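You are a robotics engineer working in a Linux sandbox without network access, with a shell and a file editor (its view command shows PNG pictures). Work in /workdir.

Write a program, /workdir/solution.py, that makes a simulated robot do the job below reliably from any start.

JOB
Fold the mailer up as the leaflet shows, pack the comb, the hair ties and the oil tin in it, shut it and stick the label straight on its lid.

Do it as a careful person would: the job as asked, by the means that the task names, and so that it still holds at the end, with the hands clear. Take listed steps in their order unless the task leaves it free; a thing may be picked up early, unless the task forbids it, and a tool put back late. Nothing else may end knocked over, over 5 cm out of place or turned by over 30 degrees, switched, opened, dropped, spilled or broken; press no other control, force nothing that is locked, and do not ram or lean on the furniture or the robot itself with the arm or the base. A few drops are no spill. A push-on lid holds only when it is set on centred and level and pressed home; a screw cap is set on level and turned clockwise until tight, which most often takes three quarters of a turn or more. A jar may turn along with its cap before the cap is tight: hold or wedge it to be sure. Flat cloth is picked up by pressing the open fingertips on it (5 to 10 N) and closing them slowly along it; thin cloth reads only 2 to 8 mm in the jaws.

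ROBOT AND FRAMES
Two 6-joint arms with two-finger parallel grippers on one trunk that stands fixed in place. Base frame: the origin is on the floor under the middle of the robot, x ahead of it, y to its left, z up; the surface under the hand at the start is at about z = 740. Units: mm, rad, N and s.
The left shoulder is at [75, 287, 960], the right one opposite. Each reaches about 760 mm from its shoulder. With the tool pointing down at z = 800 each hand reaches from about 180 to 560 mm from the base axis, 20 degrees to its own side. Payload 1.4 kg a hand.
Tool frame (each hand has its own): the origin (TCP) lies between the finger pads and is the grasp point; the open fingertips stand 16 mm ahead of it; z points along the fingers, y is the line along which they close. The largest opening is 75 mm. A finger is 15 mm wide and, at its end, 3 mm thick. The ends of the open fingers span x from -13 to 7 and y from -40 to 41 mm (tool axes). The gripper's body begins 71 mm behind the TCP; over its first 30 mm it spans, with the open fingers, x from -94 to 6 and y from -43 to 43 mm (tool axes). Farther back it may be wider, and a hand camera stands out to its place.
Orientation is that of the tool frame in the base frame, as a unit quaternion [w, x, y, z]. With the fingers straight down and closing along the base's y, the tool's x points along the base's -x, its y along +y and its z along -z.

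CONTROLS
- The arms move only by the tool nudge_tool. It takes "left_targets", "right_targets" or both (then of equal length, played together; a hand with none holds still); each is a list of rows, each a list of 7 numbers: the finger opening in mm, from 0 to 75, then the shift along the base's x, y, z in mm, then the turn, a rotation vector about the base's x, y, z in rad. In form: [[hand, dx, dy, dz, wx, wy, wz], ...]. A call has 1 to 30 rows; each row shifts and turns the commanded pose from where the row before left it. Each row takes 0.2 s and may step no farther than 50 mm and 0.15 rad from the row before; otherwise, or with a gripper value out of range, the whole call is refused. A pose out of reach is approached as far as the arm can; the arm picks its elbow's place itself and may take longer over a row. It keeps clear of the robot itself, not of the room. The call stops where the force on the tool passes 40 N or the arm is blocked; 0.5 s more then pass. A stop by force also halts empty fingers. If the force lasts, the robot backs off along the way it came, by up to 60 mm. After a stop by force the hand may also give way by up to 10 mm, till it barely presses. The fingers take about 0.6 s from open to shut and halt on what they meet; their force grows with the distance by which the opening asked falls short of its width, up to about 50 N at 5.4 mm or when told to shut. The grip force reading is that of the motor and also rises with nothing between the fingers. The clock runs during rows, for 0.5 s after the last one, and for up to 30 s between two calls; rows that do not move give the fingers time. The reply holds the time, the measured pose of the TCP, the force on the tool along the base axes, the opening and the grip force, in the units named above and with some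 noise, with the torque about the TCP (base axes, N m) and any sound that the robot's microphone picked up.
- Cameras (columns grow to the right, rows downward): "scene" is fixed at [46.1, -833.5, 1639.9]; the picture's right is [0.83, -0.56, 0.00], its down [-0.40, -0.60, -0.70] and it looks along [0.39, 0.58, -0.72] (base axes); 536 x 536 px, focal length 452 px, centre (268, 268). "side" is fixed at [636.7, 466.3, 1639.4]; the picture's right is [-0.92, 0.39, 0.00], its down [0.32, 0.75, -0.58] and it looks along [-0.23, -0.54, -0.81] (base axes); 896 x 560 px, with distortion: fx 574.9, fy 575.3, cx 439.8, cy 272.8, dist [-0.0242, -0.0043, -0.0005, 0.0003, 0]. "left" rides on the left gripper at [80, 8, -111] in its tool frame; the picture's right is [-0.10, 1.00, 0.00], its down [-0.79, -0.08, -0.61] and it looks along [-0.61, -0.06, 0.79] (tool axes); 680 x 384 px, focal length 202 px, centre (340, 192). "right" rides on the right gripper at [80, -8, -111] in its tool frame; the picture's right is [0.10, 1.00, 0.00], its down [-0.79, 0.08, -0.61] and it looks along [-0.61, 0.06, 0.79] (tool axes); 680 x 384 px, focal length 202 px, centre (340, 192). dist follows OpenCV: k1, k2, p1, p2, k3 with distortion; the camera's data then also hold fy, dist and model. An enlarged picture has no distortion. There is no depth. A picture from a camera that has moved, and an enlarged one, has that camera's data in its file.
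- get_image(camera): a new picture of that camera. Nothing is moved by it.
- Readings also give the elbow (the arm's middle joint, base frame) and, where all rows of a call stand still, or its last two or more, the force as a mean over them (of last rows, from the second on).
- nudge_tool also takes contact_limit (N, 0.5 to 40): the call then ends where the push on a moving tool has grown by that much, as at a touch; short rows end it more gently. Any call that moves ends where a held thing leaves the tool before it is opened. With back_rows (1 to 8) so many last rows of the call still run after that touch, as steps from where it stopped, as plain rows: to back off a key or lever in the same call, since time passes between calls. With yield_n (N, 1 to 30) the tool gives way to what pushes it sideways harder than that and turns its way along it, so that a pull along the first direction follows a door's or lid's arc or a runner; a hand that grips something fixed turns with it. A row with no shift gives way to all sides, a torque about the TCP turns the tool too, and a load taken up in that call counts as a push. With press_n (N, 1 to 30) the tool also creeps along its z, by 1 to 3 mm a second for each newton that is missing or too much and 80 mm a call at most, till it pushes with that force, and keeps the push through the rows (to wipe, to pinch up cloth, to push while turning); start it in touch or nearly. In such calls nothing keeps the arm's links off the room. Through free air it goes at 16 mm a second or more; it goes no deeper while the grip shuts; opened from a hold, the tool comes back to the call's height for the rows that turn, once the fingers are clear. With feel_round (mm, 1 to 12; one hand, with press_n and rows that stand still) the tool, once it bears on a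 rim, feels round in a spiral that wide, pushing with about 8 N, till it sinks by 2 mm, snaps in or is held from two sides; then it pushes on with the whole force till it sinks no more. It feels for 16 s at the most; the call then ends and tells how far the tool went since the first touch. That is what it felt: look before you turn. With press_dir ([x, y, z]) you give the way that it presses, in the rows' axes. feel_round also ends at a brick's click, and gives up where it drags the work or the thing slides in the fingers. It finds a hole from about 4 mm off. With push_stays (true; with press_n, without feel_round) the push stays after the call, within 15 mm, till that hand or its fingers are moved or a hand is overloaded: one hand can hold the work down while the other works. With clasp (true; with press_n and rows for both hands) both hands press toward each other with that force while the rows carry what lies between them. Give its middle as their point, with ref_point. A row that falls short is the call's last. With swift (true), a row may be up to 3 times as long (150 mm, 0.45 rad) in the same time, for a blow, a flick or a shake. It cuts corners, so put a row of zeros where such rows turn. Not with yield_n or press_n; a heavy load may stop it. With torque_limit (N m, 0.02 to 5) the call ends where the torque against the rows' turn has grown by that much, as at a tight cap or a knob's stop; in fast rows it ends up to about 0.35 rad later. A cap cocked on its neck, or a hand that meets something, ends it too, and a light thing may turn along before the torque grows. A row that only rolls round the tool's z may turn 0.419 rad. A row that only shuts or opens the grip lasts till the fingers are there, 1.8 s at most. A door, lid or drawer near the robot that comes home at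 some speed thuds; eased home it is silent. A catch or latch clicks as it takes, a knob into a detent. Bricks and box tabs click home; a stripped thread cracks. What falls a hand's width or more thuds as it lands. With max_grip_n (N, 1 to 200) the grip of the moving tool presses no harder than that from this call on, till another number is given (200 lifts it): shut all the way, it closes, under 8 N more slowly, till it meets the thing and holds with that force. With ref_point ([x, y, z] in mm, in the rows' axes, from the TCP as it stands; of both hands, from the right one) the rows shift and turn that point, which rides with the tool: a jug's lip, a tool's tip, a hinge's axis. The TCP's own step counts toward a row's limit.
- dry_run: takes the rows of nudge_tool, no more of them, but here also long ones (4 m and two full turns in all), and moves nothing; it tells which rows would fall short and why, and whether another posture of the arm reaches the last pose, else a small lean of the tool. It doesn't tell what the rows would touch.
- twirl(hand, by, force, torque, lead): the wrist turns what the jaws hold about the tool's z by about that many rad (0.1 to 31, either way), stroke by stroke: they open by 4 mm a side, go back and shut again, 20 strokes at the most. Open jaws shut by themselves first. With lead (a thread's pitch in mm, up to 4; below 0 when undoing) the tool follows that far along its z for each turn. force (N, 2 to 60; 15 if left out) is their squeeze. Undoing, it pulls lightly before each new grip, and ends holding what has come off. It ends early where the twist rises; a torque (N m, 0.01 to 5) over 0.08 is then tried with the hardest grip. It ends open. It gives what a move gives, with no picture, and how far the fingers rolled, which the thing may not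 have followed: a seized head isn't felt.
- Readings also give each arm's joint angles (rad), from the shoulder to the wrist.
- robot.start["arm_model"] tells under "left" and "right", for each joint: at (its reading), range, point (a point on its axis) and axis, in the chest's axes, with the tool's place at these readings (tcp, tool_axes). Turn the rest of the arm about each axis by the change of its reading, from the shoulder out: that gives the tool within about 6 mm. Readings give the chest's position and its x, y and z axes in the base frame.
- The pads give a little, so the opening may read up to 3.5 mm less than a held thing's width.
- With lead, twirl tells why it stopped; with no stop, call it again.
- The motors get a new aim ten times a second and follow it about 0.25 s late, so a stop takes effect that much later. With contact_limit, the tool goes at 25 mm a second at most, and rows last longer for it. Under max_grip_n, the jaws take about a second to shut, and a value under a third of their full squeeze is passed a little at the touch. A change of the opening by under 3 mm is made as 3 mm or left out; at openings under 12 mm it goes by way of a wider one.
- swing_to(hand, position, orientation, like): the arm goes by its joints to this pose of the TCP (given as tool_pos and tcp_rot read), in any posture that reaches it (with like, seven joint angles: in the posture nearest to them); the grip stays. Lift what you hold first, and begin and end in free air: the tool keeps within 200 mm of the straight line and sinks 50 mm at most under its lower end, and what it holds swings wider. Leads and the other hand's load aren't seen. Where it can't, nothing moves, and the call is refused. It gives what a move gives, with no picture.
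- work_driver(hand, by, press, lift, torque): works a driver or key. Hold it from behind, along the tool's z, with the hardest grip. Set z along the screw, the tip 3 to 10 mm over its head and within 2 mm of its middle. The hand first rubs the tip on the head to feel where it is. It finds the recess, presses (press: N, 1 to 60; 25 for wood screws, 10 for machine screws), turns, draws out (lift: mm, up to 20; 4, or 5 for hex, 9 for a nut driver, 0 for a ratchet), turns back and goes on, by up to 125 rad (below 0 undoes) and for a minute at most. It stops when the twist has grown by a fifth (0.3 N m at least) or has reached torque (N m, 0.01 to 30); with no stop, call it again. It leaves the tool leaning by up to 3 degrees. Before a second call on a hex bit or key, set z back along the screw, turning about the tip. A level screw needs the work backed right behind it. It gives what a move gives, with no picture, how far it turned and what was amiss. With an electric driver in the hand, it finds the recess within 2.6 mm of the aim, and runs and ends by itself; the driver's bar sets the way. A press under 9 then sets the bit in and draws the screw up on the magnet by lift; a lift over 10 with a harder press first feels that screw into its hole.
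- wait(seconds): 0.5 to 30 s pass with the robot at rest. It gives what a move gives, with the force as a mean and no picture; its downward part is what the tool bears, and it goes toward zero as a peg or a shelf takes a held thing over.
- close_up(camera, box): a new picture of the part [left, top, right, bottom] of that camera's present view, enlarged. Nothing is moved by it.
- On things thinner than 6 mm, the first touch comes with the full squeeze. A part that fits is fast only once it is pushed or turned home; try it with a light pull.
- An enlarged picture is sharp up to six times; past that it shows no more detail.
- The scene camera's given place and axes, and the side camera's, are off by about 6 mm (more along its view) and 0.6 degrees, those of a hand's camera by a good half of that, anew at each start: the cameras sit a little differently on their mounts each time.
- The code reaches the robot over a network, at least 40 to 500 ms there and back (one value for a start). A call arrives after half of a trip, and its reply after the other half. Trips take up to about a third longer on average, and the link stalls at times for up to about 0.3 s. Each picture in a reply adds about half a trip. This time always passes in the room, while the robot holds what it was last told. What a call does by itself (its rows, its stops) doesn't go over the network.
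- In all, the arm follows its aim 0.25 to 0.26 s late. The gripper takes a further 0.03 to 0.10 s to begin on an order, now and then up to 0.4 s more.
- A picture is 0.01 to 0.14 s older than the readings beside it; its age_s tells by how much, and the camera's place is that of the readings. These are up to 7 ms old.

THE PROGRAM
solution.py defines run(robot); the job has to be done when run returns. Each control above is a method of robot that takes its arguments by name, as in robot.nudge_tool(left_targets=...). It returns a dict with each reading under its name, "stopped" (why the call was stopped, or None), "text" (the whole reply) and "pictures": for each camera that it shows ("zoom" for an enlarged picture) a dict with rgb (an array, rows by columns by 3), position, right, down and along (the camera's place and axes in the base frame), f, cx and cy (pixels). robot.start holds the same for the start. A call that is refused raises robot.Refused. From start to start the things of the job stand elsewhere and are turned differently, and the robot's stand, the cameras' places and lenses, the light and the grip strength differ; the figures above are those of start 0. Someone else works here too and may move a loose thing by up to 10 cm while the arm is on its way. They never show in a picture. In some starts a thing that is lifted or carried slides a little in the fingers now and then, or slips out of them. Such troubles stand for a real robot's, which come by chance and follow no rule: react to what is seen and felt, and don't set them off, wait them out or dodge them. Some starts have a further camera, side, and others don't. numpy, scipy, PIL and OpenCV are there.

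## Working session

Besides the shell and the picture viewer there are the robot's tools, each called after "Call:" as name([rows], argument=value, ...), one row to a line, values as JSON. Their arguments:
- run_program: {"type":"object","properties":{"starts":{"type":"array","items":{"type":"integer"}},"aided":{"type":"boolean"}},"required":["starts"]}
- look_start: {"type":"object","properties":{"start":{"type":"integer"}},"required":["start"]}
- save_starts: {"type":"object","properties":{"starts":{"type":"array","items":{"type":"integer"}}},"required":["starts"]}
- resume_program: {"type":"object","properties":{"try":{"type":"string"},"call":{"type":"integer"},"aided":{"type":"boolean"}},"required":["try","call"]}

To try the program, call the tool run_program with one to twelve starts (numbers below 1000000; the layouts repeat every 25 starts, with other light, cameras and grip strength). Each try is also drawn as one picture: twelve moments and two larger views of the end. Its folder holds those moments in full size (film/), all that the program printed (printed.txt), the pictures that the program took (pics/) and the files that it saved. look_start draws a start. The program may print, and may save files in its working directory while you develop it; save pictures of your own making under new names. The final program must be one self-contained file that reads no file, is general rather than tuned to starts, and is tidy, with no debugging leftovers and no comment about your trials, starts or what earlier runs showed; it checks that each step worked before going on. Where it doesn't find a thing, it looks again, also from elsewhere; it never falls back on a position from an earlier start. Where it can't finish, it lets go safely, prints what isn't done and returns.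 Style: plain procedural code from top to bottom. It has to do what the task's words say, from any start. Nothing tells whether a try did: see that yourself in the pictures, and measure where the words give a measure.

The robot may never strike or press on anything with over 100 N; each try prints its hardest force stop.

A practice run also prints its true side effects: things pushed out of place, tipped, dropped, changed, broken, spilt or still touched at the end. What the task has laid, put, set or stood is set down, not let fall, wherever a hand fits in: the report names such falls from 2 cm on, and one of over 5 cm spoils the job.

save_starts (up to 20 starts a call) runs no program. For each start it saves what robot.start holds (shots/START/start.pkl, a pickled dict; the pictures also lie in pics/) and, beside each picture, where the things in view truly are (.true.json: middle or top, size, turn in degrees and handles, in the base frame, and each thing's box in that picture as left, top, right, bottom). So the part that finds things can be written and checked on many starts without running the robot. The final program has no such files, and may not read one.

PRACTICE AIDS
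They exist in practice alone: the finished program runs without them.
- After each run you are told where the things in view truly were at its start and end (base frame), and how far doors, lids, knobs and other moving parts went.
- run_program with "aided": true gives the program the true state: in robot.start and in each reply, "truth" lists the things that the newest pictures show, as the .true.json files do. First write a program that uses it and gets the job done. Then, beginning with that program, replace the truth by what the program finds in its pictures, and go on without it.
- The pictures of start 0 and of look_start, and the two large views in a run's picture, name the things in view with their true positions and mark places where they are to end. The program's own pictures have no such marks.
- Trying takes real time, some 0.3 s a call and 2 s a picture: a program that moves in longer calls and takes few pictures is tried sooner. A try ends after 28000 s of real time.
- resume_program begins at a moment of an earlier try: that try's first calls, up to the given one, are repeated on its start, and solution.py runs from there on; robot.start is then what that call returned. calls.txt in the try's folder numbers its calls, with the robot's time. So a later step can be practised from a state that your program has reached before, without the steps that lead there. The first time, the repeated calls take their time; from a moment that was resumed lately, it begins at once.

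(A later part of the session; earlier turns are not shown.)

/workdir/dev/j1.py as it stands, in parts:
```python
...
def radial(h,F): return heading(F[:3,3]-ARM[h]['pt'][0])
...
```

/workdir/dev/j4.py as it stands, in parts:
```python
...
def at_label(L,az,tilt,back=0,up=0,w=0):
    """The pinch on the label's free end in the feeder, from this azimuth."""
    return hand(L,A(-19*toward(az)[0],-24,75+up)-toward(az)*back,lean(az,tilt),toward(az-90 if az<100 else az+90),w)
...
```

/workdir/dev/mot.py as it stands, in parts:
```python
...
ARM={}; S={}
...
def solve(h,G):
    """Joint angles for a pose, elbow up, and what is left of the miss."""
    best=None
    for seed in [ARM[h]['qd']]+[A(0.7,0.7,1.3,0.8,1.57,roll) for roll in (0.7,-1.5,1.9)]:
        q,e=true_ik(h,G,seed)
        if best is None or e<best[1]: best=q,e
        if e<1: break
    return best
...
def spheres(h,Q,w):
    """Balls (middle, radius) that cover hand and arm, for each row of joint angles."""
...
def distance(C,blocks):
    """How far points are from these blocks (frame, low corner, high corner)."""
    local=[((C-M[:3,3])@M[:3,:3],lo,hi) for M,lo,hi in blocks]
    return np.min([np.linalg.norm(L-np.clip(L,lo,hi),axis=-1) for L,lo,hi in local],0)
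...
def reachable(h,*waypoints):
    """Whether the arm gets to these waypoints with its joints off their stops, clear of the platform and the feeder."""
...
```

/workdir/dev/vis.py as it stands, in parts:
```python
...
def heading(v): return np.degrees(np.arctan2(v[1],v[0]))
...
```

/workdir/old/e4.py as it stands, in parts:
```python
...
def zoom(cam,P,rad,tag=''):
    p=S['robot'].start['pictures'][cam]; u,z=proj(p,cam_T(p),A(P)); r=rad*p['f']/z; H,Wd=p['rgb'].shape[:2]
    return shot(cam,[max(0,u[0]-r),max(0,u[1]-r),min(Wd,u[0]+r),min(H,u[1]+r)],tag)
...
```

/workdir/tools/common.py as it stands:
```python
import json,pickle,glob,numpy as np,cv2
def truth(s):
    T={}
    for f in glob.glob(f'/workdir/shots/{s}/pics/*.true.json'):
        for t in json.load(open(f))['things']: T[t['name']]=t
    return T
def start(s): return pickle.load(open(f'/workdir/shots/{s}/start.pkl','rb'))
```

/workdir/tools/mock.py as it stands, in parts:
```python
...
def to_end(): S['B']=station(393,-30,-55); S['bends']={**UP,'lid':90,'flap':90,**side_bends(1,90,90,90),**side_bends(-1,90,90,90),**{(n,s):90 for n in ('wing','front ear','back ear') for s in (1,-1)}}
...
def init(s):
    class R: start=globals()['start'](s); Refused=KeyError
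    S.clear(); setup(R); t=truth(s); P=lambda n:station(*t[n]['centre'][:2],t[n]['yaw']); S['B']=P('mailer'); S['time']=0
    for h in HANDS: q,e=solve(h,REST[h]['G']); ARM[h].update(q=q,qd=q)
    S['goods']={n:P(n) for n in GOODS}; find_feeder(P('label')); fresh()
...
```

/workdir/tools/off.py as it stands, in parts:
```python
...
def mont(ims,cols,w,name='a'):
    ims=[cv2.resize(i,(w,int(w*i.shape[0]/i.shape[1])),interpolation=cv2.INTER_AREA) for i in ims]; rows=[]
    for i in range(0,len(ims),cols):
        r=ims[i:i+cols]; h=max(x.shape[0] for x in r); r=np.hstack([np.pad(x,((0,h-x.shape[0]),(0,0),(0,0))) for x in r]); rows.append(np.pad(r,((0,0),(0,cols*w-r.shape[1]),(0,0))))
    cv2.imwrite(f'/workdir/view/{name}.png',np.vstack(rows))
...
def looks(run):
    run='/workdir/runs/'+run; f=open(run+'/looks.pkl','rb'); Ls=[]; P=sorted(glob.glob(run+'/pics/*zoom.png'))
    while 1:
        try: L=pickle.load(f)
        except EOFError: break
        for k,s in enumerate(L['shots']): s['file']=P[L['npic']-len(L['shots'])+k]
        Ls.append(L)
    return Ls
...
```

```bash
cd /workdir; python3 tools/log.py 080_start202 'rolled 4,-77' 'MARK the back' | cut -c1-170 | head -30; python3 tools/log.py 079 '^40[0-9]' 'MARK the left ears' | cut -c1-170 | head -24; python3 tools/log.py 080_start202 'MARK the left side' 'MARK packing' | cut -c1-190
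```

```text
== 080_start202
239/298 rolled 4,-77,29 e 4,3,8 F -4,-1,23 w 52.4 9.4 B 0,3,1 fw=59
241/306 STOPPED stopped in row 1 (left hand): the force on the tool passed its limit at 40 N (the readings
247/312 LOOK17 scrilesi r8 n608 s0.91 b1.3 mv [0 3 1] err [0 0 0] front 31(0)/32
254/322 anchor l [45 39 4] e [-5 -1 1] F [-2 1 25] w 0.0 o [1 1 0] B [0 -1 0] fw=32
260/328 under r [78 -116 19] e [0 -2 -1] F [0 -2 1] w 0.0 o [-5 -1 2] B [0 -1 0] fw=32
261/333 pushed r [78 -54 56] e [0 -3 -2] F [0 -5 2] w 0.0 o [-5 0 2] B [1 -1 0] fw=97
270/348 LOOK20 scrilesi r8 n1121 s0.92 b1.2 mv [1 -1 0] err [0 1 0] front 54(0)/55
276/357 round l [24 -79 31] e [-1 1 -5] F [-1 0 1] w 49.8 o [0 -1 2] B [0 -1 0] fw=55
278/364 135 l [-5 -31 29] e [1 8 0] F [-2 -1 6] w 2.3 o [1 0 3] B [-38 -1 11] fw=132
279/367 top l [-6 -24 22] e [2 8 2] F [-1 0 14] w 2.9 o [1 0 3] B [-38 -1 11] fw=146 lfe=-18 rfe=-18
280/375 held l [-6 -23 20] e [2 10 0] F [-1 2 12] w 2.3 o [1 1 3] B [-38 -1 11] fw=149 lfe=-30 rfe=-30
280/375 hand angle 149.5
283/384 off l [28 -55 109] e [3 4 -2] F [0 0 -2] w 40.3 o [1 1 4] B [1 3 0] fw=88 lfe=-14 rfe=-14
287/384 LOOK22 scrilesi r8 n1004 s0.92 b1.2 mv [1 4 0] err [0 1 -1] front 88(0)/88
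== 079_start113
400/722 tipped l [-66 -60 48] e [-3 1 0] F [2 -1 5] w 2.5 o [-1 1 0] B [-2 1 0] bw=88 fw=88 lbe=-13 lfe=-14 llw=8 low=6
401/725 under r [222 -24 16] e [2 0 -2] F [3 -2 2] w 12.1 o [-5 1 0] B [-4 1 0] bw=88 fw=88 lbe=-13 lfe=-14 llw=8 low=6
402/727 down r [220 -24 15] e [0 0 -2] F [3 -2 2] w 12.1 o [-7 0 0] B [-4 1 0] bw=87 fw=88 lbe=-13 lfe=-14 rfe=88 riw=6 row=11 rwt=6
406/727 LOOK37 scrilesi r8 n925 s0.84 b1.0 mv [-4 0 0] err [0 -1 0] outer+ 10(0)/11 top+ 5(3)/6 inner+ 7(3)/6
408/739 curled r [93 -26 49] e [8 0 0] F [0 1 4] w 66.3 o [-7 0 -1] B [1 1 0] fw=88 lfe=-14 rbe=90 rfe=90 riw=23 row=90 rwt=99
412/739 LOOK38 scrilesi r8 n691 s0.82 b1.0 mv [0 0 0] err [-1 -1 0] top+ 65(3)/99 inner+ 65(3)/23
413/743 a 78,-21,50 e 1,-1,2 F 4,-3,2 w 45.3 0.3 B 1,1,0 bw=87 fw=88 riw=18 row=90 rwt=98
414/747 b 87,-21,14 e 2,-1,-4 F 0,0,4 w 28.5 1.5 B 1,1,0 bw=87 fw=88 riw=61 row=90 rwt=99
415/749 STOPPED stopped in row 7 (left hand): the force on the tool passed its limit at 40 N (the readings
416/752 squeezed 96,-20,15 e 1,0,4 F -3,2,4 w 8.7 20.2 B 0,2,0 bw=86 fw=87 riw=111 row=90 rwt=69
417/754 up 96,-21,30 e 1,-1,-8 F 0,0,-4 w 11.2 1.6 B 1,1,0 bw=86 fw=89 riw=108 row=90 rwt=70
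420/760 TEXT ['heard: click, click']
420/760 slid 18 98,-22,24 e 3,-2,-4 F 1,-1,16 w 9.6 11.0 B 2,1,0 bw=87 fw=87 riw=100 row=90 rwt=80
423/766 risen 101,-21,95 e -4,-1,0 F 0,0,-1 w 69.8 0.0 B 2,1,0 fw=87 riw=99 row=90 rwt=81
427/766 LOOK39 scrilesi r8 n730 s0.85 b1.0 mv [1 1 0] err [-2 0 0] top+ 90(3)/81 inner+ 90(3)/99
430/774 pressed r [91 -23 61] e [0 -3 -7] F [0 0 18] w 0.0 o [-4 0 -1] B [2 0 0] fw=87 lfe=-14 rbe=90 rfe=90 riw=86 row=90 rwt=94
440/788 LOOK40 scrilesi r8 n1003 s0.84 b1.0 mv [1 0 0] err [-1 -1 0] outer+ 90(1)
== 080_start202
513/788 MARK the left side cpu 34 16:15:36
521/805 LOOK47 scrilesi r8 n772 s0.81 b1.1 mv [0 1 0] err [0 0 -1] backE+ 77(1)/90
523/810 tipped r [68 -61 47] e [4 -2 -1] F [-1 2 -1] w 2.6 o [-2 4 -4] B [4 -1 1] bw=88 fw=88 rbe=90 rfe=90 riw=94 row=90 rwt=86
524/813 under l [-221 -21 15] e [-1 3 -2] F [-1 -1 2] w 12.0 o [3 -2 -1] B [3 -1 1] bw=88 fw=88 rbe=90 rfe=90 riw=94 row=90 rwt=86
525/814 down l [-222 -21 14] e [-2 3 -4] F [-1 1 1] w 11.9 o [5 -4 -1] B [3 -1 1] bw=88 fw=89 liw=5 low=10 lwt=6 rbe=90 rfe=90 riw=94 row=90 rwt=86
529/814 LOOK48 scrilesi r8 n733 s0.78 b1.1 mv [3 -1 0] err [0 0 -1] backE+ 77(1)/90 outer- 10(0)/10 top- 5(3)/6 inner- 6(3)/5
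531/825 curled l [-92 -23 45] e [-8 3 -4] F [0 1 4] w 65.8 o [5 -4 -1] B [0 0 1] fw=89 lbe=90 lfe=90 liw=30 low=90 lwt=100 rfe=90 riw=94 row=90 rwt=86
535/825 LOOK49 scrilesi r8 n773 s0.75 b1.1 mv [0 0 0] err [0 0 -1] top- 65(3)/100 inner- 65(3)/30
536/827 TEXT ['left hand out of reach, approached as far as the arm can: row 2 (row 2: the arm would meet the other arm; short by 6.0 mm and 0.017 rad)']
537/828 a -79,-18,47 e -1,2,-1 F 2,2,0 w 45.6 0.6 B 0,0,1 fw=89 liw=25 low=90 lwt=98
538/832 STOPPED stopped in row 13 (left hand): the held thing left the tool; the commanded pose is now the
539/833 b -86,-22,11 e -1,-2,-7 F 2,3,-2 w 28.7 0.6 B 0,0,1 fw=89 liw=73 low=89 lwt=90
540/835 STOPPED stopped in row 4 (left hand): the held thing left the tool; the commanded pose is now the 
541/837 squeezed -96,-21,10 e -1,-1,-1 F 3,2,1 w 8.4 50.1 B 1,0,1 fw=89 liw=111 low=90 lwt=69
542/840 up -100,-23,35 e -5,-3,-3 F 0,0,-5 w 9.1 41.6 B -5,-1,1 fw=89 liw=106 low=90 lwt=74
545/845 TEXT ['heard: click, click']
545/845 slid 18 -101,-25,29 e -6,-5,1 F -2,-1,19 w 9.4 13.8 B -6,-1,1 fw=89 liw=101 low=90 lwt=80
548/850 risen -103,-18,98 e 2,2,3 F 0,0,-1 w 70.3 0.0 B -6,-1,1 fw=89 liw=100 low=90 lwt=80
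552/850 LOOK50 scrilesi r8 n799 s0.79 b1.1 mv [-6 -1 1] err [1 0 0] top- 89(3)/80 inner- 90(3)/100
555/856 pressed l [-94 -24 66] e [-3 -4 -2] F [-4 -2 22] w 0.0 o [0 -4 -2] B [-1 0 0] fw=89 lbe=90 lfe=90 liw=86 low=90 lwt=94 rfe=90 riw=94 row=90 rwt=86
566/871 LOOK51 scrilesi r8 n892 s0.75 b1.1 mv [-1 0 0] err [0 0 0] backE+ 78(1)/90 outer- 91(0)
```

```bash
cd /workdir && for r in 079_start113 080_start202 080_start206 080_start207; do python3 tools/log.py $r 'MARK the label' | sed 's/ fw=.*//' | cut -c1-170; done
```

```text
== 079_start113
755/1456 MARK the label cpu 29 15:52:49
759/1456 FOUND label [514.7 -207.1] -126 mis 1.5 err [-3 -1 0] pic 156
759/1456 peel (70, 57)
763/1472 pinch label r [192 6 86] e [3 2 11] F [-1 3 0] w 0.3 o [-2 -1 -3] B [1 -2 -1] bw=91 lid=91 rlw=94 tf=88
774/1484 LOOK70 scrilesi r8 n899 s0.85 b1.0 mv [0 -1 0] err [-1 1 1] top+ 85(3)/95 inner+ 91(3)/85 top- 82(3)/92
783/1498 SEELABEL [(np.float64(3.2), 2.0, 3.4, np.float64(3.8)), (np.float64(4.0), 1.9, 3.5, np.float64(3.8)), (np.float64(4.2), 1.9, 3.5, np.float64(3.8)), (np.float64(4
783/1498 LABEL seen [19 10 1] 39 [813.0, 863.0] bw=91
789/1507 SEELABEL [(np.float64(3.0), 2.4, -0.2, np.float64(-1.0)), (np.float64(3.2), 2.5, -0.3, np.float64(-1.0)), (np.float64(3.3), 2.4, -0.2, np.float64(-0.9)), (np.flo
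789/1507 LABEL seen [20 7 -3] 38 [814.0, 864.0] bw=91
790/1516 LABEL laid [18 6 -2] 24 [807.0, 842.0] bw=91
793/1523 LABEL pressed [18 5 -2] 34 [807.0, 841.0] bw=91
795/1528 LABEL out [17 -1 -3] 3 [806.0, 810.0] bw=91
804/1542 LOOK71 scrilesi r8 n1047 s0.83 b1.0 mv [0 0 0] err [-1 1 1] top+ 85(3)/94 inner+ 90(3)/85 backE- 79(1)/90 top- 82(3)/92
828/1582 LOOK72 scrilesi r8 n1037 s0.85 b1.0 mv [0 0 0] err [-1 1 1] top+ 85(3)/94 inner+ 90(3)/85 backE- 79(1)/90 top- 82(3)/92
832/1582 SEELABEL [(np.float64(2.8), -2.0, 0.2, np.float64(-6.7)), (np.float64(2.8), -2.0, 0.2, np.float64(-6.7)), (np.float64(2.8), -2.0, 0.2, np.float64(-6.7)), (np.flo
832/1582 LABEL seen [17 0 -3] 2 [804.0, 808.0]
832/1582 LABEL end [17 0 -3] 2 [804.0, 808.0]
832/1582 FAILED the label the label is not seen to lie straight on the lid ['stick_label', 'insist']
== 080_start202
793/1292 MARK the label cpu 55 16:28:37
797/1292 FOUND label [452.3 -395.6] -58 mis 1.6 err [-2 -4 -1] pic 379
797/1292 peel (50, 57)
801/1306 pinch label r [327 -171 84] e [3 4 9] F [-1 -2 2] w 0.2 o [-2 -2 0] B [0 -1 1] rlw=93
812/1316 LOOK71 scrilesi r8 n1129 s0.82 b1.1 mv [0 0 0] err [0 0 -1] top+ 87(3)/94 top- 84(3)/92
819/1325 SEELABEL [(np.float64(3.8), -2.4, -1.9, np.float64(2.6)), (np.float64(4.3), -2.4, -1.9, np.float64(2.8)), (np.float64(4.3), -2.4, -1.9, np.float64(2.8)), (np.flo
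819/1325 LABEL seen [17 5 -1] 39 [815.0, 864.0] bw=91
825/1338 SEELABEL [(np.float64(3.8), -0.7, 0.7, np.float64(0.5)), (np.float64(3.9), -0.7, 0.7, np.float64(0.4)), (np.float64(3.9), -0.7, 0.7, np.float64(0.3)), (np.float6
825/1338 LABEL seen [20 7 -3] 39 [813.0, 863.0] bw=91
826/1351 LABEL laid [23 7 -4] 23 [807.0, 841.0] bw=91
829/1357 LABEL pressed [23 6 -5] 36 [807.0, 838.0] bw=91
831/1361 LABEL out [21 1 -5] 3 [806.0, 809.0] bw=91
840/1374 LOOK72 scrilesi r8 n1150 s0.81 b1.1 mv [0 0 0] err [-1 1 -1] flap 82(1)/88 frontE+ 82(1)/90 top+ 87(3)/94 top- 84(3)/92
864/1409 LOOK73 scrilesi r8 n1090 s0.80 b1.1 mv [0 0 0] err [0 1 -1] flap 83(1)/88 frontE+ 81(1)/90 top+ 87(3)/94 top- 84(3)/92
868/1409 SEELABEL [(np.float64(2.9), 1.4, 0.2, np.float64(-7.9)), (np.float64(2.9), 1.4, 0.2, np.float64(-7.9)), (np.float64(2.9), 1.4, 0.2, np.float64(-7.9)), (np.float6
868/1409 LABEL seen [21 1 -5] 2 [804.0, 808.0]
868/1409 LABEL end [21 1 -5] 2 [804.0, 808.0]
868/1409 FAILED the label the label is not seen to lie straight on the lid ['stick_label', 'insist']
== 080_start206
983/1699 MARK the label cpu 61 16:35:02
987/1699 FOUND label [395.7 -355. ] -61 mis 0.8 err [-1 -2 0] pic 484
987/1699 peel (130, 57)
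991/1712 pinch label r [283 -196 82] e [1 3 7] F [2 -1 0] w 0.3 o [-2 -1 1] B [0 1 0]
1002/1724 LOOK100 scrilesi r8 n968 s0.82 b0.9 mv [0 0 0] err [0 -1 0] backE+ 77(1)/90 top+ 89(3)/94 inner+ 90(3)/85
1011/1736 SEELABEL [(np.float64(3.3), -3.4, -0.9, np.float64(10.7)), (np.float64(4.0), -3.4, -1.0, np.float64(10.7)), (np.float64(4.7), -3.3, -0.9, np.float64(10.7)), (np
1011/1736 LABEL seen [14 5 7] 39 [814.0, 868.0] bw=91
1019/1744 SEELABEL [(np.float64(3.5), 0.0, 0.3, np.float64(0.3)), (np.float64(3.7), -0.0, 0.3, np.float64(0.3)), (np.float64(3.8), 0.0, -0.0, np.float64(0.1)), (np.float6
1019/1744 LABEL seen [18 6 -2] 39 [814.0, 865.0] bw=91
1020/1749 LABEL laid [18 6 -2] 23 [807.0, 842.0] bw=91
1023/1756 LABEL pressed [18 5 -2] 34 [807.0, 841.0] bw=91
1025/1760 LABEL out [21 1 1] 3 [805.0, 810.0] bw=91
1034/1772 LOOK101 scrilesi r8 n1013 s0.82 b0.9 mv [0 0 0] err [0 -1 0] top+ 89(3)/94 inner+ 90(3)/85 top- 85(3)/90
1058/1810 LOOK102 scrilesi r8 n937 s0.83 b0.9 mv [0 0 0] err [0 0 0] top+ 89(3)/94 top- 85(3)/90
1062/1810 SEELABEL [(np.float64(2.2), -1.7, 1.7, np.float64(-2.3)), (np.float64(2.3), -1.7, 1.7, np.float64(-2.3)), (np.float64(2.3), -1.7, 1.7, np.float64(-2.3)), (np.fl
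1062/1810 LABEL seen [21 1 1] 2 [804.0, 808.0]
1062/1810 LABEL end [21 1 1] 2 [804.0, 808.0]
1062/1810 MARK end cpu 66 16:36:58
== 080_start207
850/1587 MARK the label cpu 55 16:33:24
854/1587 FOUND label [427.5 -259.4] -118 mis 0.9 err [1 2 0] pic 408
854/1587 peel (50, 57)
858/1600 pinch label r [183 -95 84] e [0 2 9] F [-2 3 0] w 0.2 o [-1 -5 3] B [-1 1 0]
869/1612 LOOK79 scrilesi r8 n906 s0.77 b0.8 mv [0 0 0] err [1 -1 0] top+ 88(3)/93 top- 83(3)/92
875/1620 SEELABEL [(np.float64(8.4), 5.7, -1.5, np.float64(-1.2)), (np.float64(9.1), 5.7, -1.5, np.float64(-0.9)), (np.float64(9.1), 5.7, -1.5, np.float64(-0.9)), (np.flo
875/1620 LABEL seen [26 4 -7] 39 [813.0, 864.0] bw=91
882/1628 SEELABEL [(np.float64(7.8), -0.8, -0.2, np.float64(0.6)), (np.float64(8.1), -0.8, -0.2, np.float64(0.7)), (np.float64(8.3), -0.7, -0.2, np.float64(0.7)), (np.flo
882/1628 LABEL seen [19 5 -5] 39 [811.0, 863.0] bw=91
883/1632 LABEL laid [18 8 -2] 22 [807.0, 840.0] bw=91
886/1639 LABEL pressed [17 7 -2] 38 [807.0, 839.0] bw=91
888/1643 LABEL out [18 2 -2] 3 [806.0, 809.0] bw=91
897/1658 LOOK80 scrilesi r8 n891 s0.81 b0.9 mv [0 0 0] err [1 -1 0] top+ 88(3)/93 top- 83(3)/92
922/1702 LOOK81 scrilesi r8 n766 s0.82 b0.9 mv [0 0 0] err [1 0 0] flap 83(0)/88 top- 83(3)/92
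926/1702 SEELABEL [(np.float64(2.5), -2.9, 1.0, np.float64(-2.6)), (np.float64(5.3), -2.8, 4.1, np.float64(-2.6)), (np.float64(5.3), -2.8, 4.1, np.float64(-2.6)), (np.flo
926/1702 LABEL seen [18 2 -2] 2 [804.0, 808.0] bw=91
926/1702 LABEL end [18 2 -2] 2 [804.0, 808.0] bw=91
927/1710 MARK end cpu 58 16:35:42
```

```bash
cd /workdir && python3 - <<'E'
import glob,cv2,numpy as np
exec(open('/workdir/tools/off.py').read())
ims=[]
for r in ('079_start113','080_start202','080_start206'):
    P=sorted(glob.glob('runs/%s/pics/*zoom.png'%r)); print(len(P),P[-1]); ims+=[cv2.imread(p) for p in P[-4:]]
mont(ims,4,420)
E
ls view | head -50; ls runs/080_start206/pics | head -5
```

```text
185 runs/079_start113/pics/898_zoom.png
407 runs/080_start202/pics/927_zoom.png
512 runs/080_start206/pics/999_zoom.png
a.png
b.png
scenes0.png
scenes1.png
scenes2.png
t0.png
t1.png
t2.png
t3.png
top_scene.png
top_side.png
000_left.json
000_left.png
000_right.json
000_right.png
000_scene.json
```

View /workdir/view/a.png

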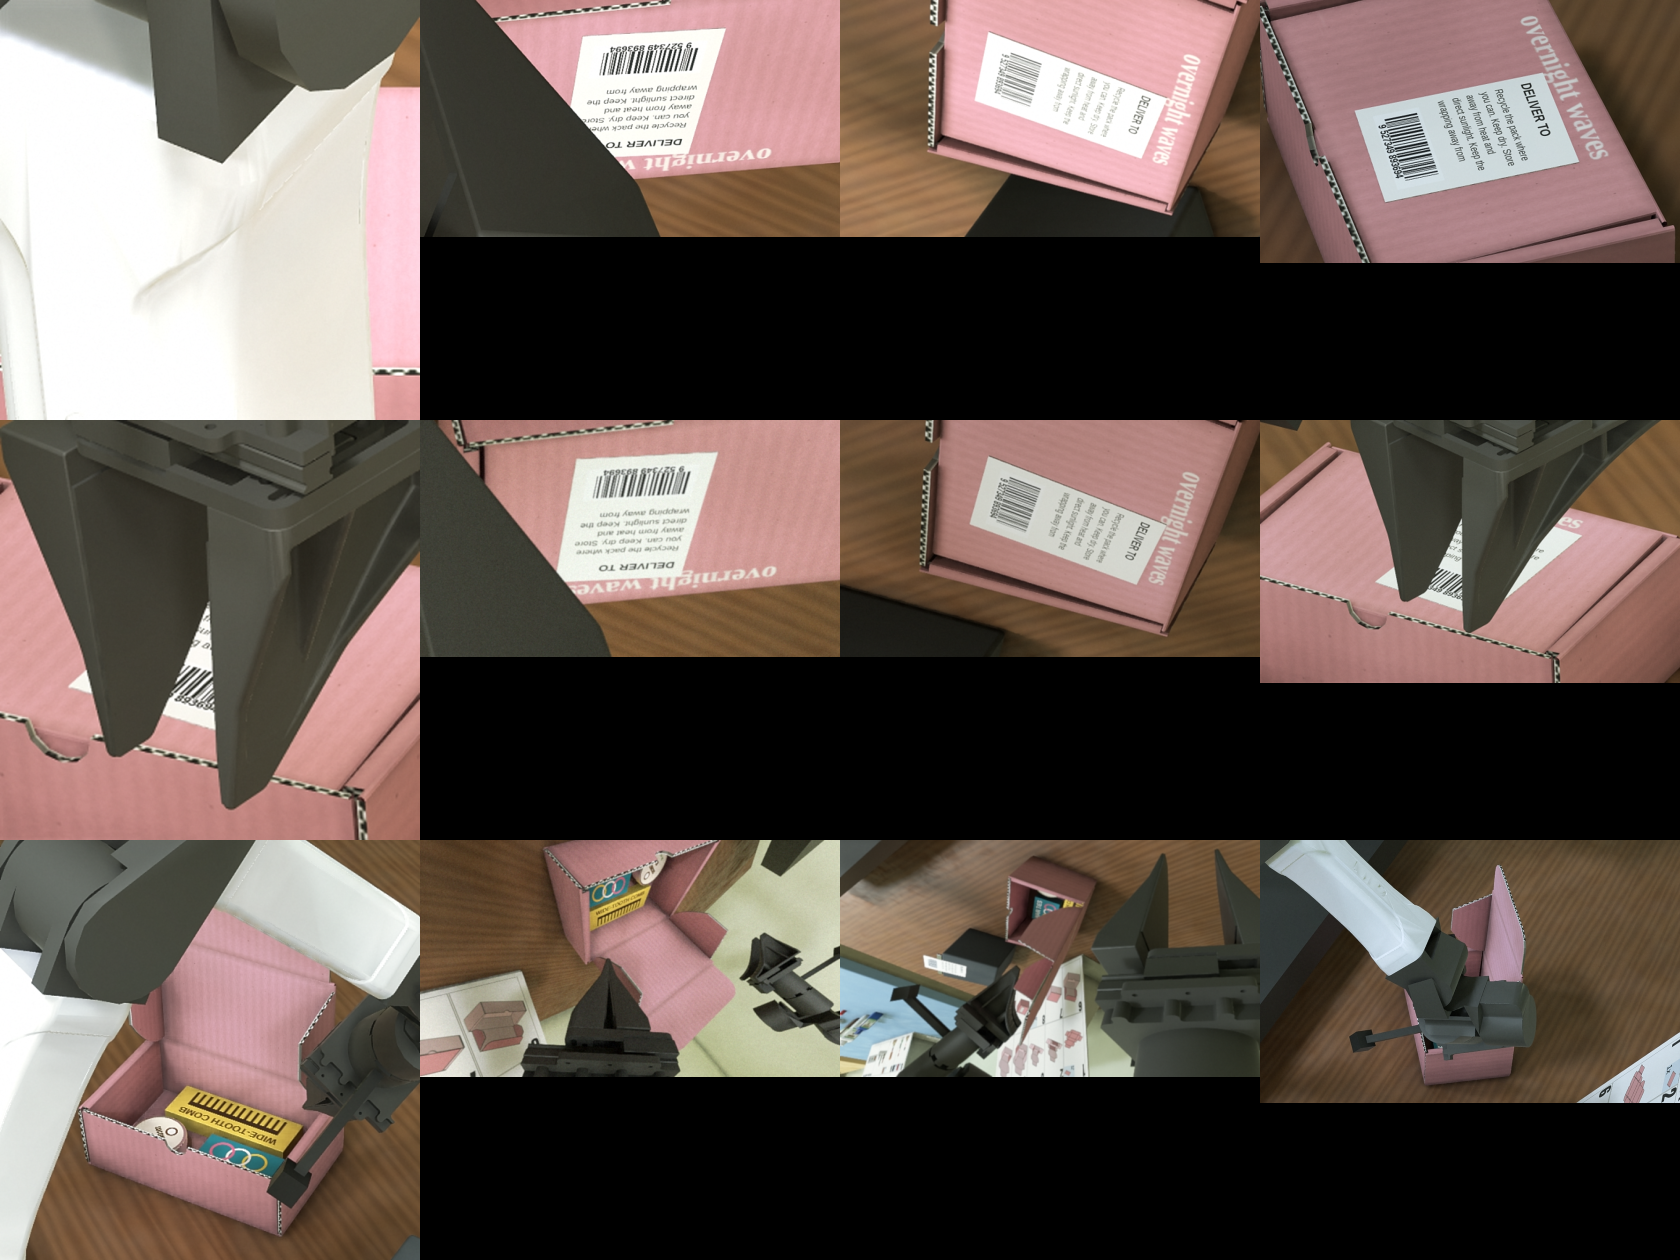

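```bash
cd /workdir && ls runs | head -20; ls runs/00[1-3]*/pics | head -40
```

```text
003_start11
004_start11
005_start22
006_start22
007_start22
008_start22
009_start22
010_start22
011_start22
011_start6
012_start22
013_start22
014_start22
015_start22
016_start22
017_start22
018_start22
019_start22
020_start22
021_start22
000_left.json
000_left.png
000_right.json
000_right.png
000_scene.json
000_scene.png
000_side.json
000_side.png
001_zoom.json
001_zoom.png
002_zoom.json
002_zoom.png
003_zoom.json
003_zoom.png
004_zoom.json
004_zoom.png
005_zoom.json
005_zoom.png
006_zoom.json
006_zoom.png
007_zoom.json
007_zoom.png
```

```bash
cd /workdir && python3 - <<'E'
import glob,cv2,numpy as np
exec(open('/workdir/tools/off.py').read())
P=sorted(glob.glob('runs/003_start11/pics/*zoom.png')+glob.glob('runs/004_start11/pics/*zoom.png')); print(P)
mont([cv2.imread(p) for p in P[:12]],4,380)
E
```

```text
['runs/003_start11/pics/001_zoom.png', 'runs/003_start11/pics/002_zoom.png', 'runs/003_start11/pics/003_zoom.png', 'runs/003_start11/pics/004_zoom.png', 'runs/003_start11/pics/005_zoom.png', 'runs/003_start11/pics/006_zoom.png', 'runs/003_start11/pics/007_zoom.png', 'runs/004_start11/pics/001_zoom.png', 'runs/004_start11/pics/002_zoom.png', 'runs/004_start11/pics/003_zoom.png', 'runs/004_start11/pics/004_zoom.png', 'runs/004_start11/pics/005_zoom.png', 'runs/004_start11/pics/006_zoom.png', 'runs/004_start11/pics/007_zoom.png', 'runs/004_start11/pics/008_zoom.png']
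```

View /workdir/view/a.png

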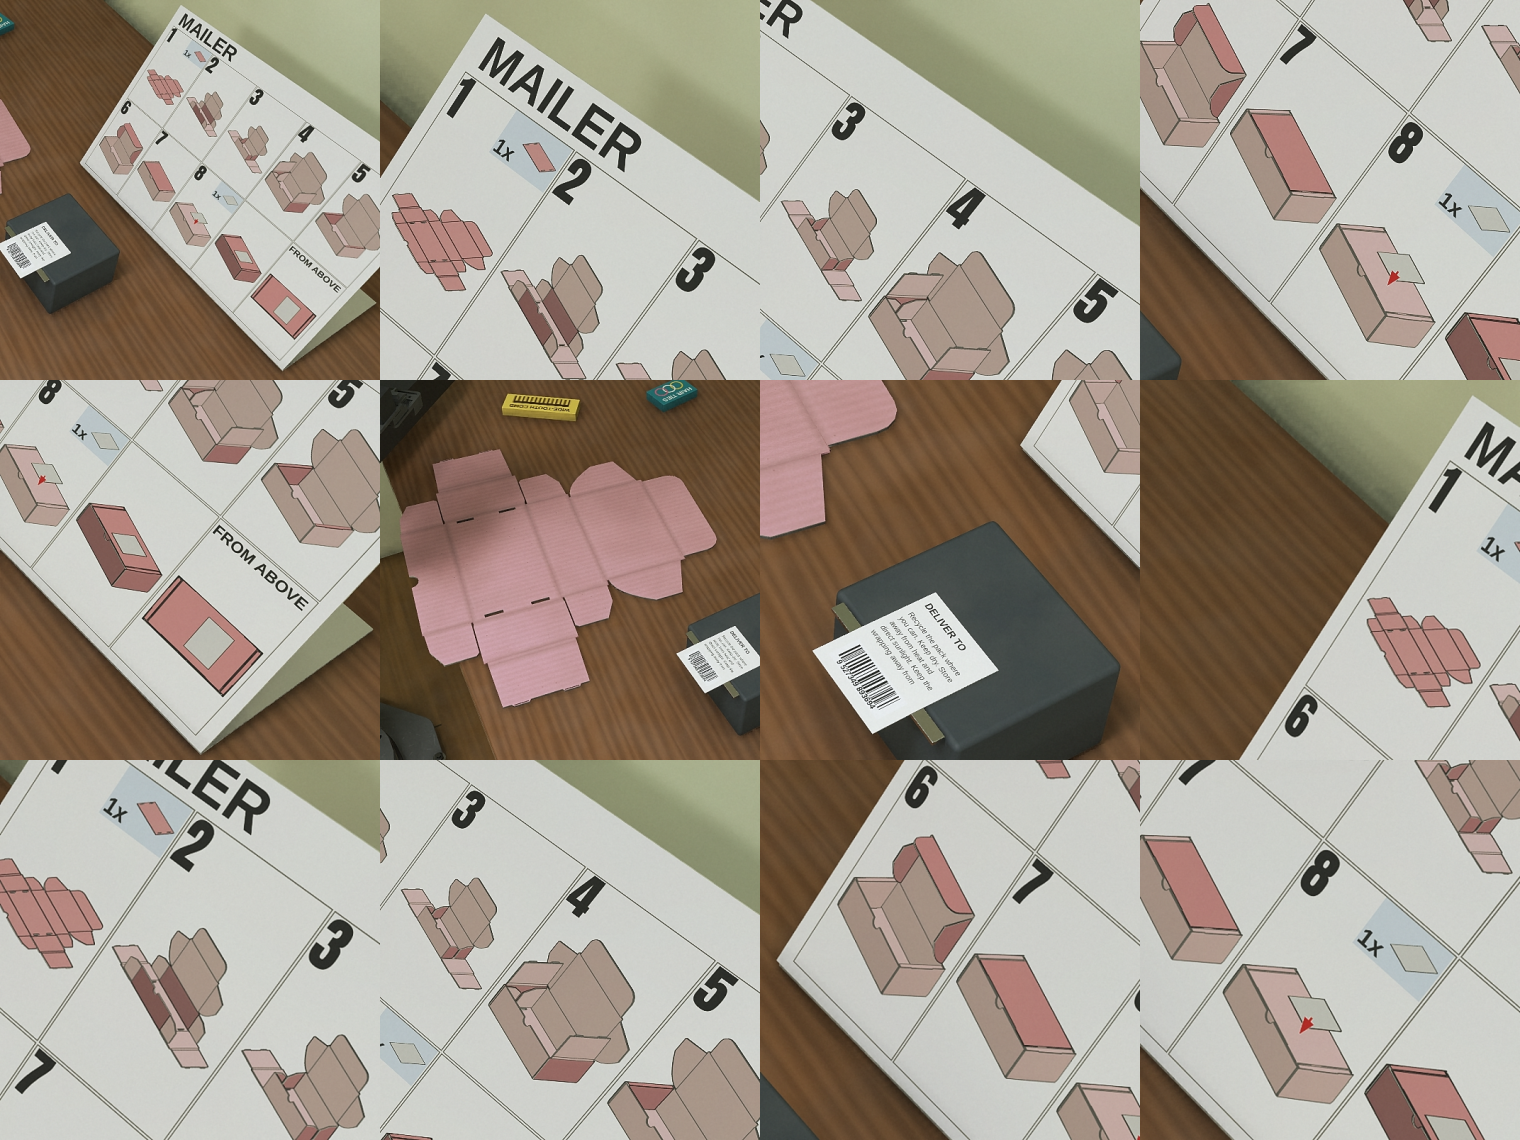

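```bash
cd /workdir && python3 - <<'E'
import glob,cv2,numpy as np
im=cv2.imread('runs/003_start11/pics/005_zoom.png'); k=im.shape[1]/380
src=np.float32([(179,576-380),(263,655-380),(226,696-380),(142,621-380)])*k
H=cv2.getPerspectiveTransform(src,np.float32([(100,100),(100+197*3,100),(100+197*3,100+121*3),(100,100+121*3)]))
cv2.imwrite('view/a.png',cv2.warpPerspective(im,H,(800,560),flags=cv2.INTER_CUBIC))
E
```

```text
(no output)
```

View /workdir/view/a.png

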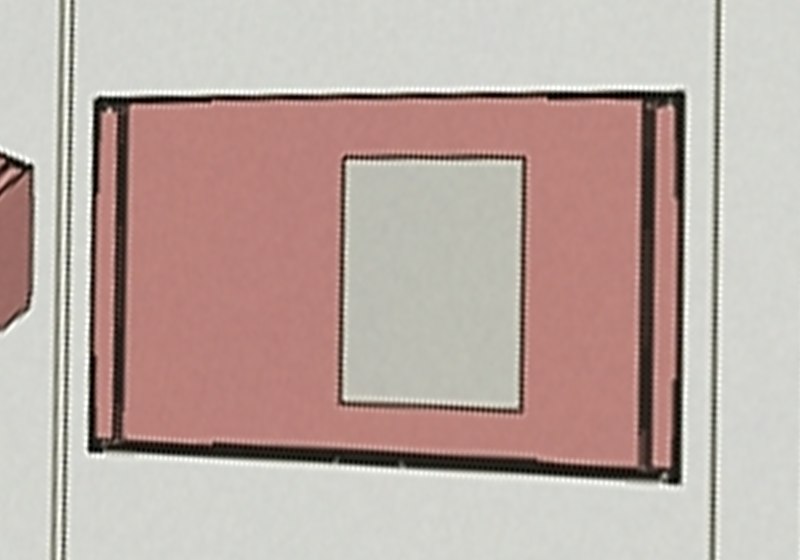

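```bash
cd /workdir && sed -i "s#P=sorted(glob.glob(run+'/pics/\*zoom.png'))#P=pics(run)#" tools/off.py && cat >> tools/off.py <<'E'
def pics(run): return sorted(glob.glob(run+'/pics/*zoom.png'),key=lambda p:int(p.split('/')[-1].split('_')[0]))
E
cat > /tmp/a.py <<'E'
import sys; sys.argv=['x']; exec(open('/workdir/tools/mock.py').read().split("if __name__")[0])
import glob
have=sorted(int(p.split('/')[-1]) for p in glob.glob('/workdir/shots/*')); print(have)
for lay in range(25):
    s=next(x for x in have if x%25==lay); init(s); to_end(); L=S['label']; out=[]
    for tilt in (57,48,64,72,40):
        o=''
        for az in (40,50,60,70,80,90,100,110,120,130,140):
            o+='#' if reachable('right',at_label(L,az,tilt),at_label(L,az,tilt,30),at_label(L,az,tilt,0,90)) else '.'
        out.append(o)
    print(lay,L[:2,3],round(heading(L[:3,0])),'r',round(np.linalg.norm(L[:2,3]-(60,-300))),'rel',round(heading(L[:3,1])-radial('right',L)),*out)
E
python3 /tmp/a.py
```

```text
[0, 1, 2, 3, 4, 5, 6, 7, 8, 9, 10, 11, 12, 13, 14, 15, 16, 17, 18, 19, 20, 21, 22, 23, 24, 100, 101, 102, 103, 104, 105, 106, 107, 108, 109, 110, 111, 112, 113, 114, 115, 116, 117, 123, 124]
0 [ 472. -350.] -115 r 415 rel -18 ########### ########### ######.#### #####....## ###########
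1 [ 590. -444.] -73 r 549 rel 32 #####.##... #####.##... #########.. #########.. #####.##...
2 [ 447. -387.] -57 r 397 rel 46 ###...###.. ###...###.. ...#..###.. ......##... ###...####.
3 [ 529. -373.] -83 r 475 rel 16 ########### ########### ########### ###...##### ###########
4 [ 526. -399.] -72 r 476 rel 30 #####.####. #####.####. ##########. #....#####. #####.####.
5 [ 570. -483.] -78 r 542 rel 32 #####.###.. #####.##... #########.. #########.. #####.##...
6 [ 375. -365.] -63 r 322 rel 39 .......###. ......##### ........#.. ........... ##....#####
7 [ 438. -253.] -118 r 381 rel -35 .#####...## ######.#### .#####....# ..####..... ######.####
8 [ 487. -290.] -102 r 427 rel -13 ########### ########### ########### #####....## ###########
9 [ 373. -297.] -101 r 313 rel -12 #####...... #####...### ##......... #.......... ######.####
10 [ 477. -351.] -95 r 420 rel 2 ########### ########### #####.##### ###....#### ###########
11 [729.  24.] -41 r 743 rel 23 ..####..... ........... .#####..... .#####..... ...........
12 [ 524. -231.] -83 r 469 rel -1 ########### ########### ########### ####...#### ###########
13 [ 506. -213.] -126 r 454 rel -47 ...###..### ...###..### ...###.#### ...###..... ...###..###
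14 [ 482. -284.] -115 r 422 rel -27 ########### ########### .######.### .#####....# ###########
15 [ 603. -332.] -82 r 544 rel 11 ########### ########### ########### ########### ##########.
16 [ 379. -437.] -67 r 347 rel 46 .......##.. ......####. ........#.. ........... ###...####.
17 [ 502. -307.] -88 r 442 rel 3 ########### ########### ########### ####...#### ###########
18 [ 468. -241.] -98 r 412 rel -16 ########### ########### ######.#### #####....## ###########
19 [ 491. -329.] -103 r 432 rel -9 ########### ########### ########### #####...### ###########
20 [ 554. -376.] -77 r 500 rel 22 ##########. ##########. ##########. ###..#####. ##########.
21 [ 344. -419.] -76 r 308 rel 37 ........... ......##### ........... ........... #.....#####
22 [ 412. -304.] -96 r 352 rel -5 #####..#### ########### #####...### ####....### ###########
23 [ 629. -253.] -55 r 571 rel 30 #####.##... #####.##... ########... #########.. #####.#....
24 [ 554. -303.] -91 r 494 rel -1 ########### ########### ########### #####.##### ###########
```

```bash
cd /workdir && grep -h "FOUND label" runs/080_start20[34]/out.txt; tail -3 runs/080_start203/out.txt | cut -c1-200; cat > /tmp/a.py <<'E'
exec(open('/workdir/tools/off.py').read())
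for r in ('080_start203','080_start204'):
    arm,st,tr=pickle.load(open('/workdir/runs/%s/mark_the_label.pkl'%r,'rb')); ARM.update(arm); S.update(st); L=S['label']; print(L[:3,3],heading(L[:3,0]),ARM['right']['cal'],np.degrees(ARM['right']['qd']))
    for az in (50,70,90):
        g=at_label(L,az,57); q,e=solve('right',g['G']); C,rr=spheres('right',q[None],0)
        print(az,np.degrees(q),e,reachable('right',g),reachable('right',at_label(L,az,57,30)),reachable('right',at_label(L,az,57,0,90)),[(distance(C,[b])-rr)[0,10:].min().round() for b in S['blocks']])
E
python3 /tmp/a.py
```

```text
10/6 FOUND label [ 519.8 -369.2] -83 mis 3.1 err [-5 -9  0] pic 8
54/77 FOUND label [ 527.3 -370.3] -83 mis 0.9 err [ 1 -3  0] pic 35
715/1178 FOUND label [ 527.5 -370.9] 97 mis 1.0 err [  1  -3 179] pic 335
10/6 FOUND label [ 528.4 -396.1] -72 mis 4.0 err [-2  3  0] pic 8
54/77 FOUND label [ 527.8 -394. ] -72 mis 1.3 err [-1  0  0] pic 35
1034/1643 FOUND label [ 526.8 -394.8] 108 mis 1.1 err [ -1  -1 180] pic 506
711/1178 MARK the label cpu 48 16:26:03
715/1178 FOUND label [ 527.5 -370.9] 97 mis 1.0 err [  1  -3 179] pic 335
715/1178 FAILED the label the label is out of reach ['stick_label', 'peel', 'insist']
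[ 527.3 -370.3  740. ] -82.57754039764404 [ 0.9  1.2  0.2 -0.4  2.3 -0.6 -0.3  3.1 -1.2  0.  -1.1  0.1 -0.5  6.8  4.9  0.2 -0.  -0. ] [  1.6  -1.9 110.6  71.5  87.6 -16.8]
50 [  8.3  32.3 131.4 -32.4 121.6 -63.2] 0.010124060372084643 True True True [np.float64(60.0), np.float64(70.0), np.float64(219.0)]
70 [  0.2  29.2 142.5 -47.8  99.2 -81.8] 0.006244614337488146 True True True [np.float64(74.0), np.float64(68.0), np.float64(248.0)]
90 [-11.4  27.8 145.4 -48.7  72.9 -99.5] 0.07481809948145762 True True True [np.float64(91.0), np.float64(72.0), np.float64(262.0)]
[ 527.8 -394.   740. ] -71.54958724975586 [ 0.7  1.3  0.4 -1.3  0.8 -2.5 -0.5  1.9 -0.6 -0.  -1.3  0.1 -3.9  4.2 -1.9 -0.1 -0.1 -0. ] [  2.   -1.7 110.4  72.2  89.2 -14.7]
50 [  0.1  30.5 138.9 -43.4 107.9 -74.8] 0.0009006242750830941 True True True [np.float64(60.0), np.float64(70.0), np.float64(238.0)]
70 [-10.4  28.8 144.2 -48.7  82.6 -92.1] 0.044041291042291826 True True True [np.float64(73.0), np.float64(68.0), np.float64(259.0)]
90 [ -21.8   28.6  140.1  -37.6   57.3 -112.1] 0.01547800113381395 True False True [np.float64(90.0), np.float64(72.0), np.float64(241.0)]
```

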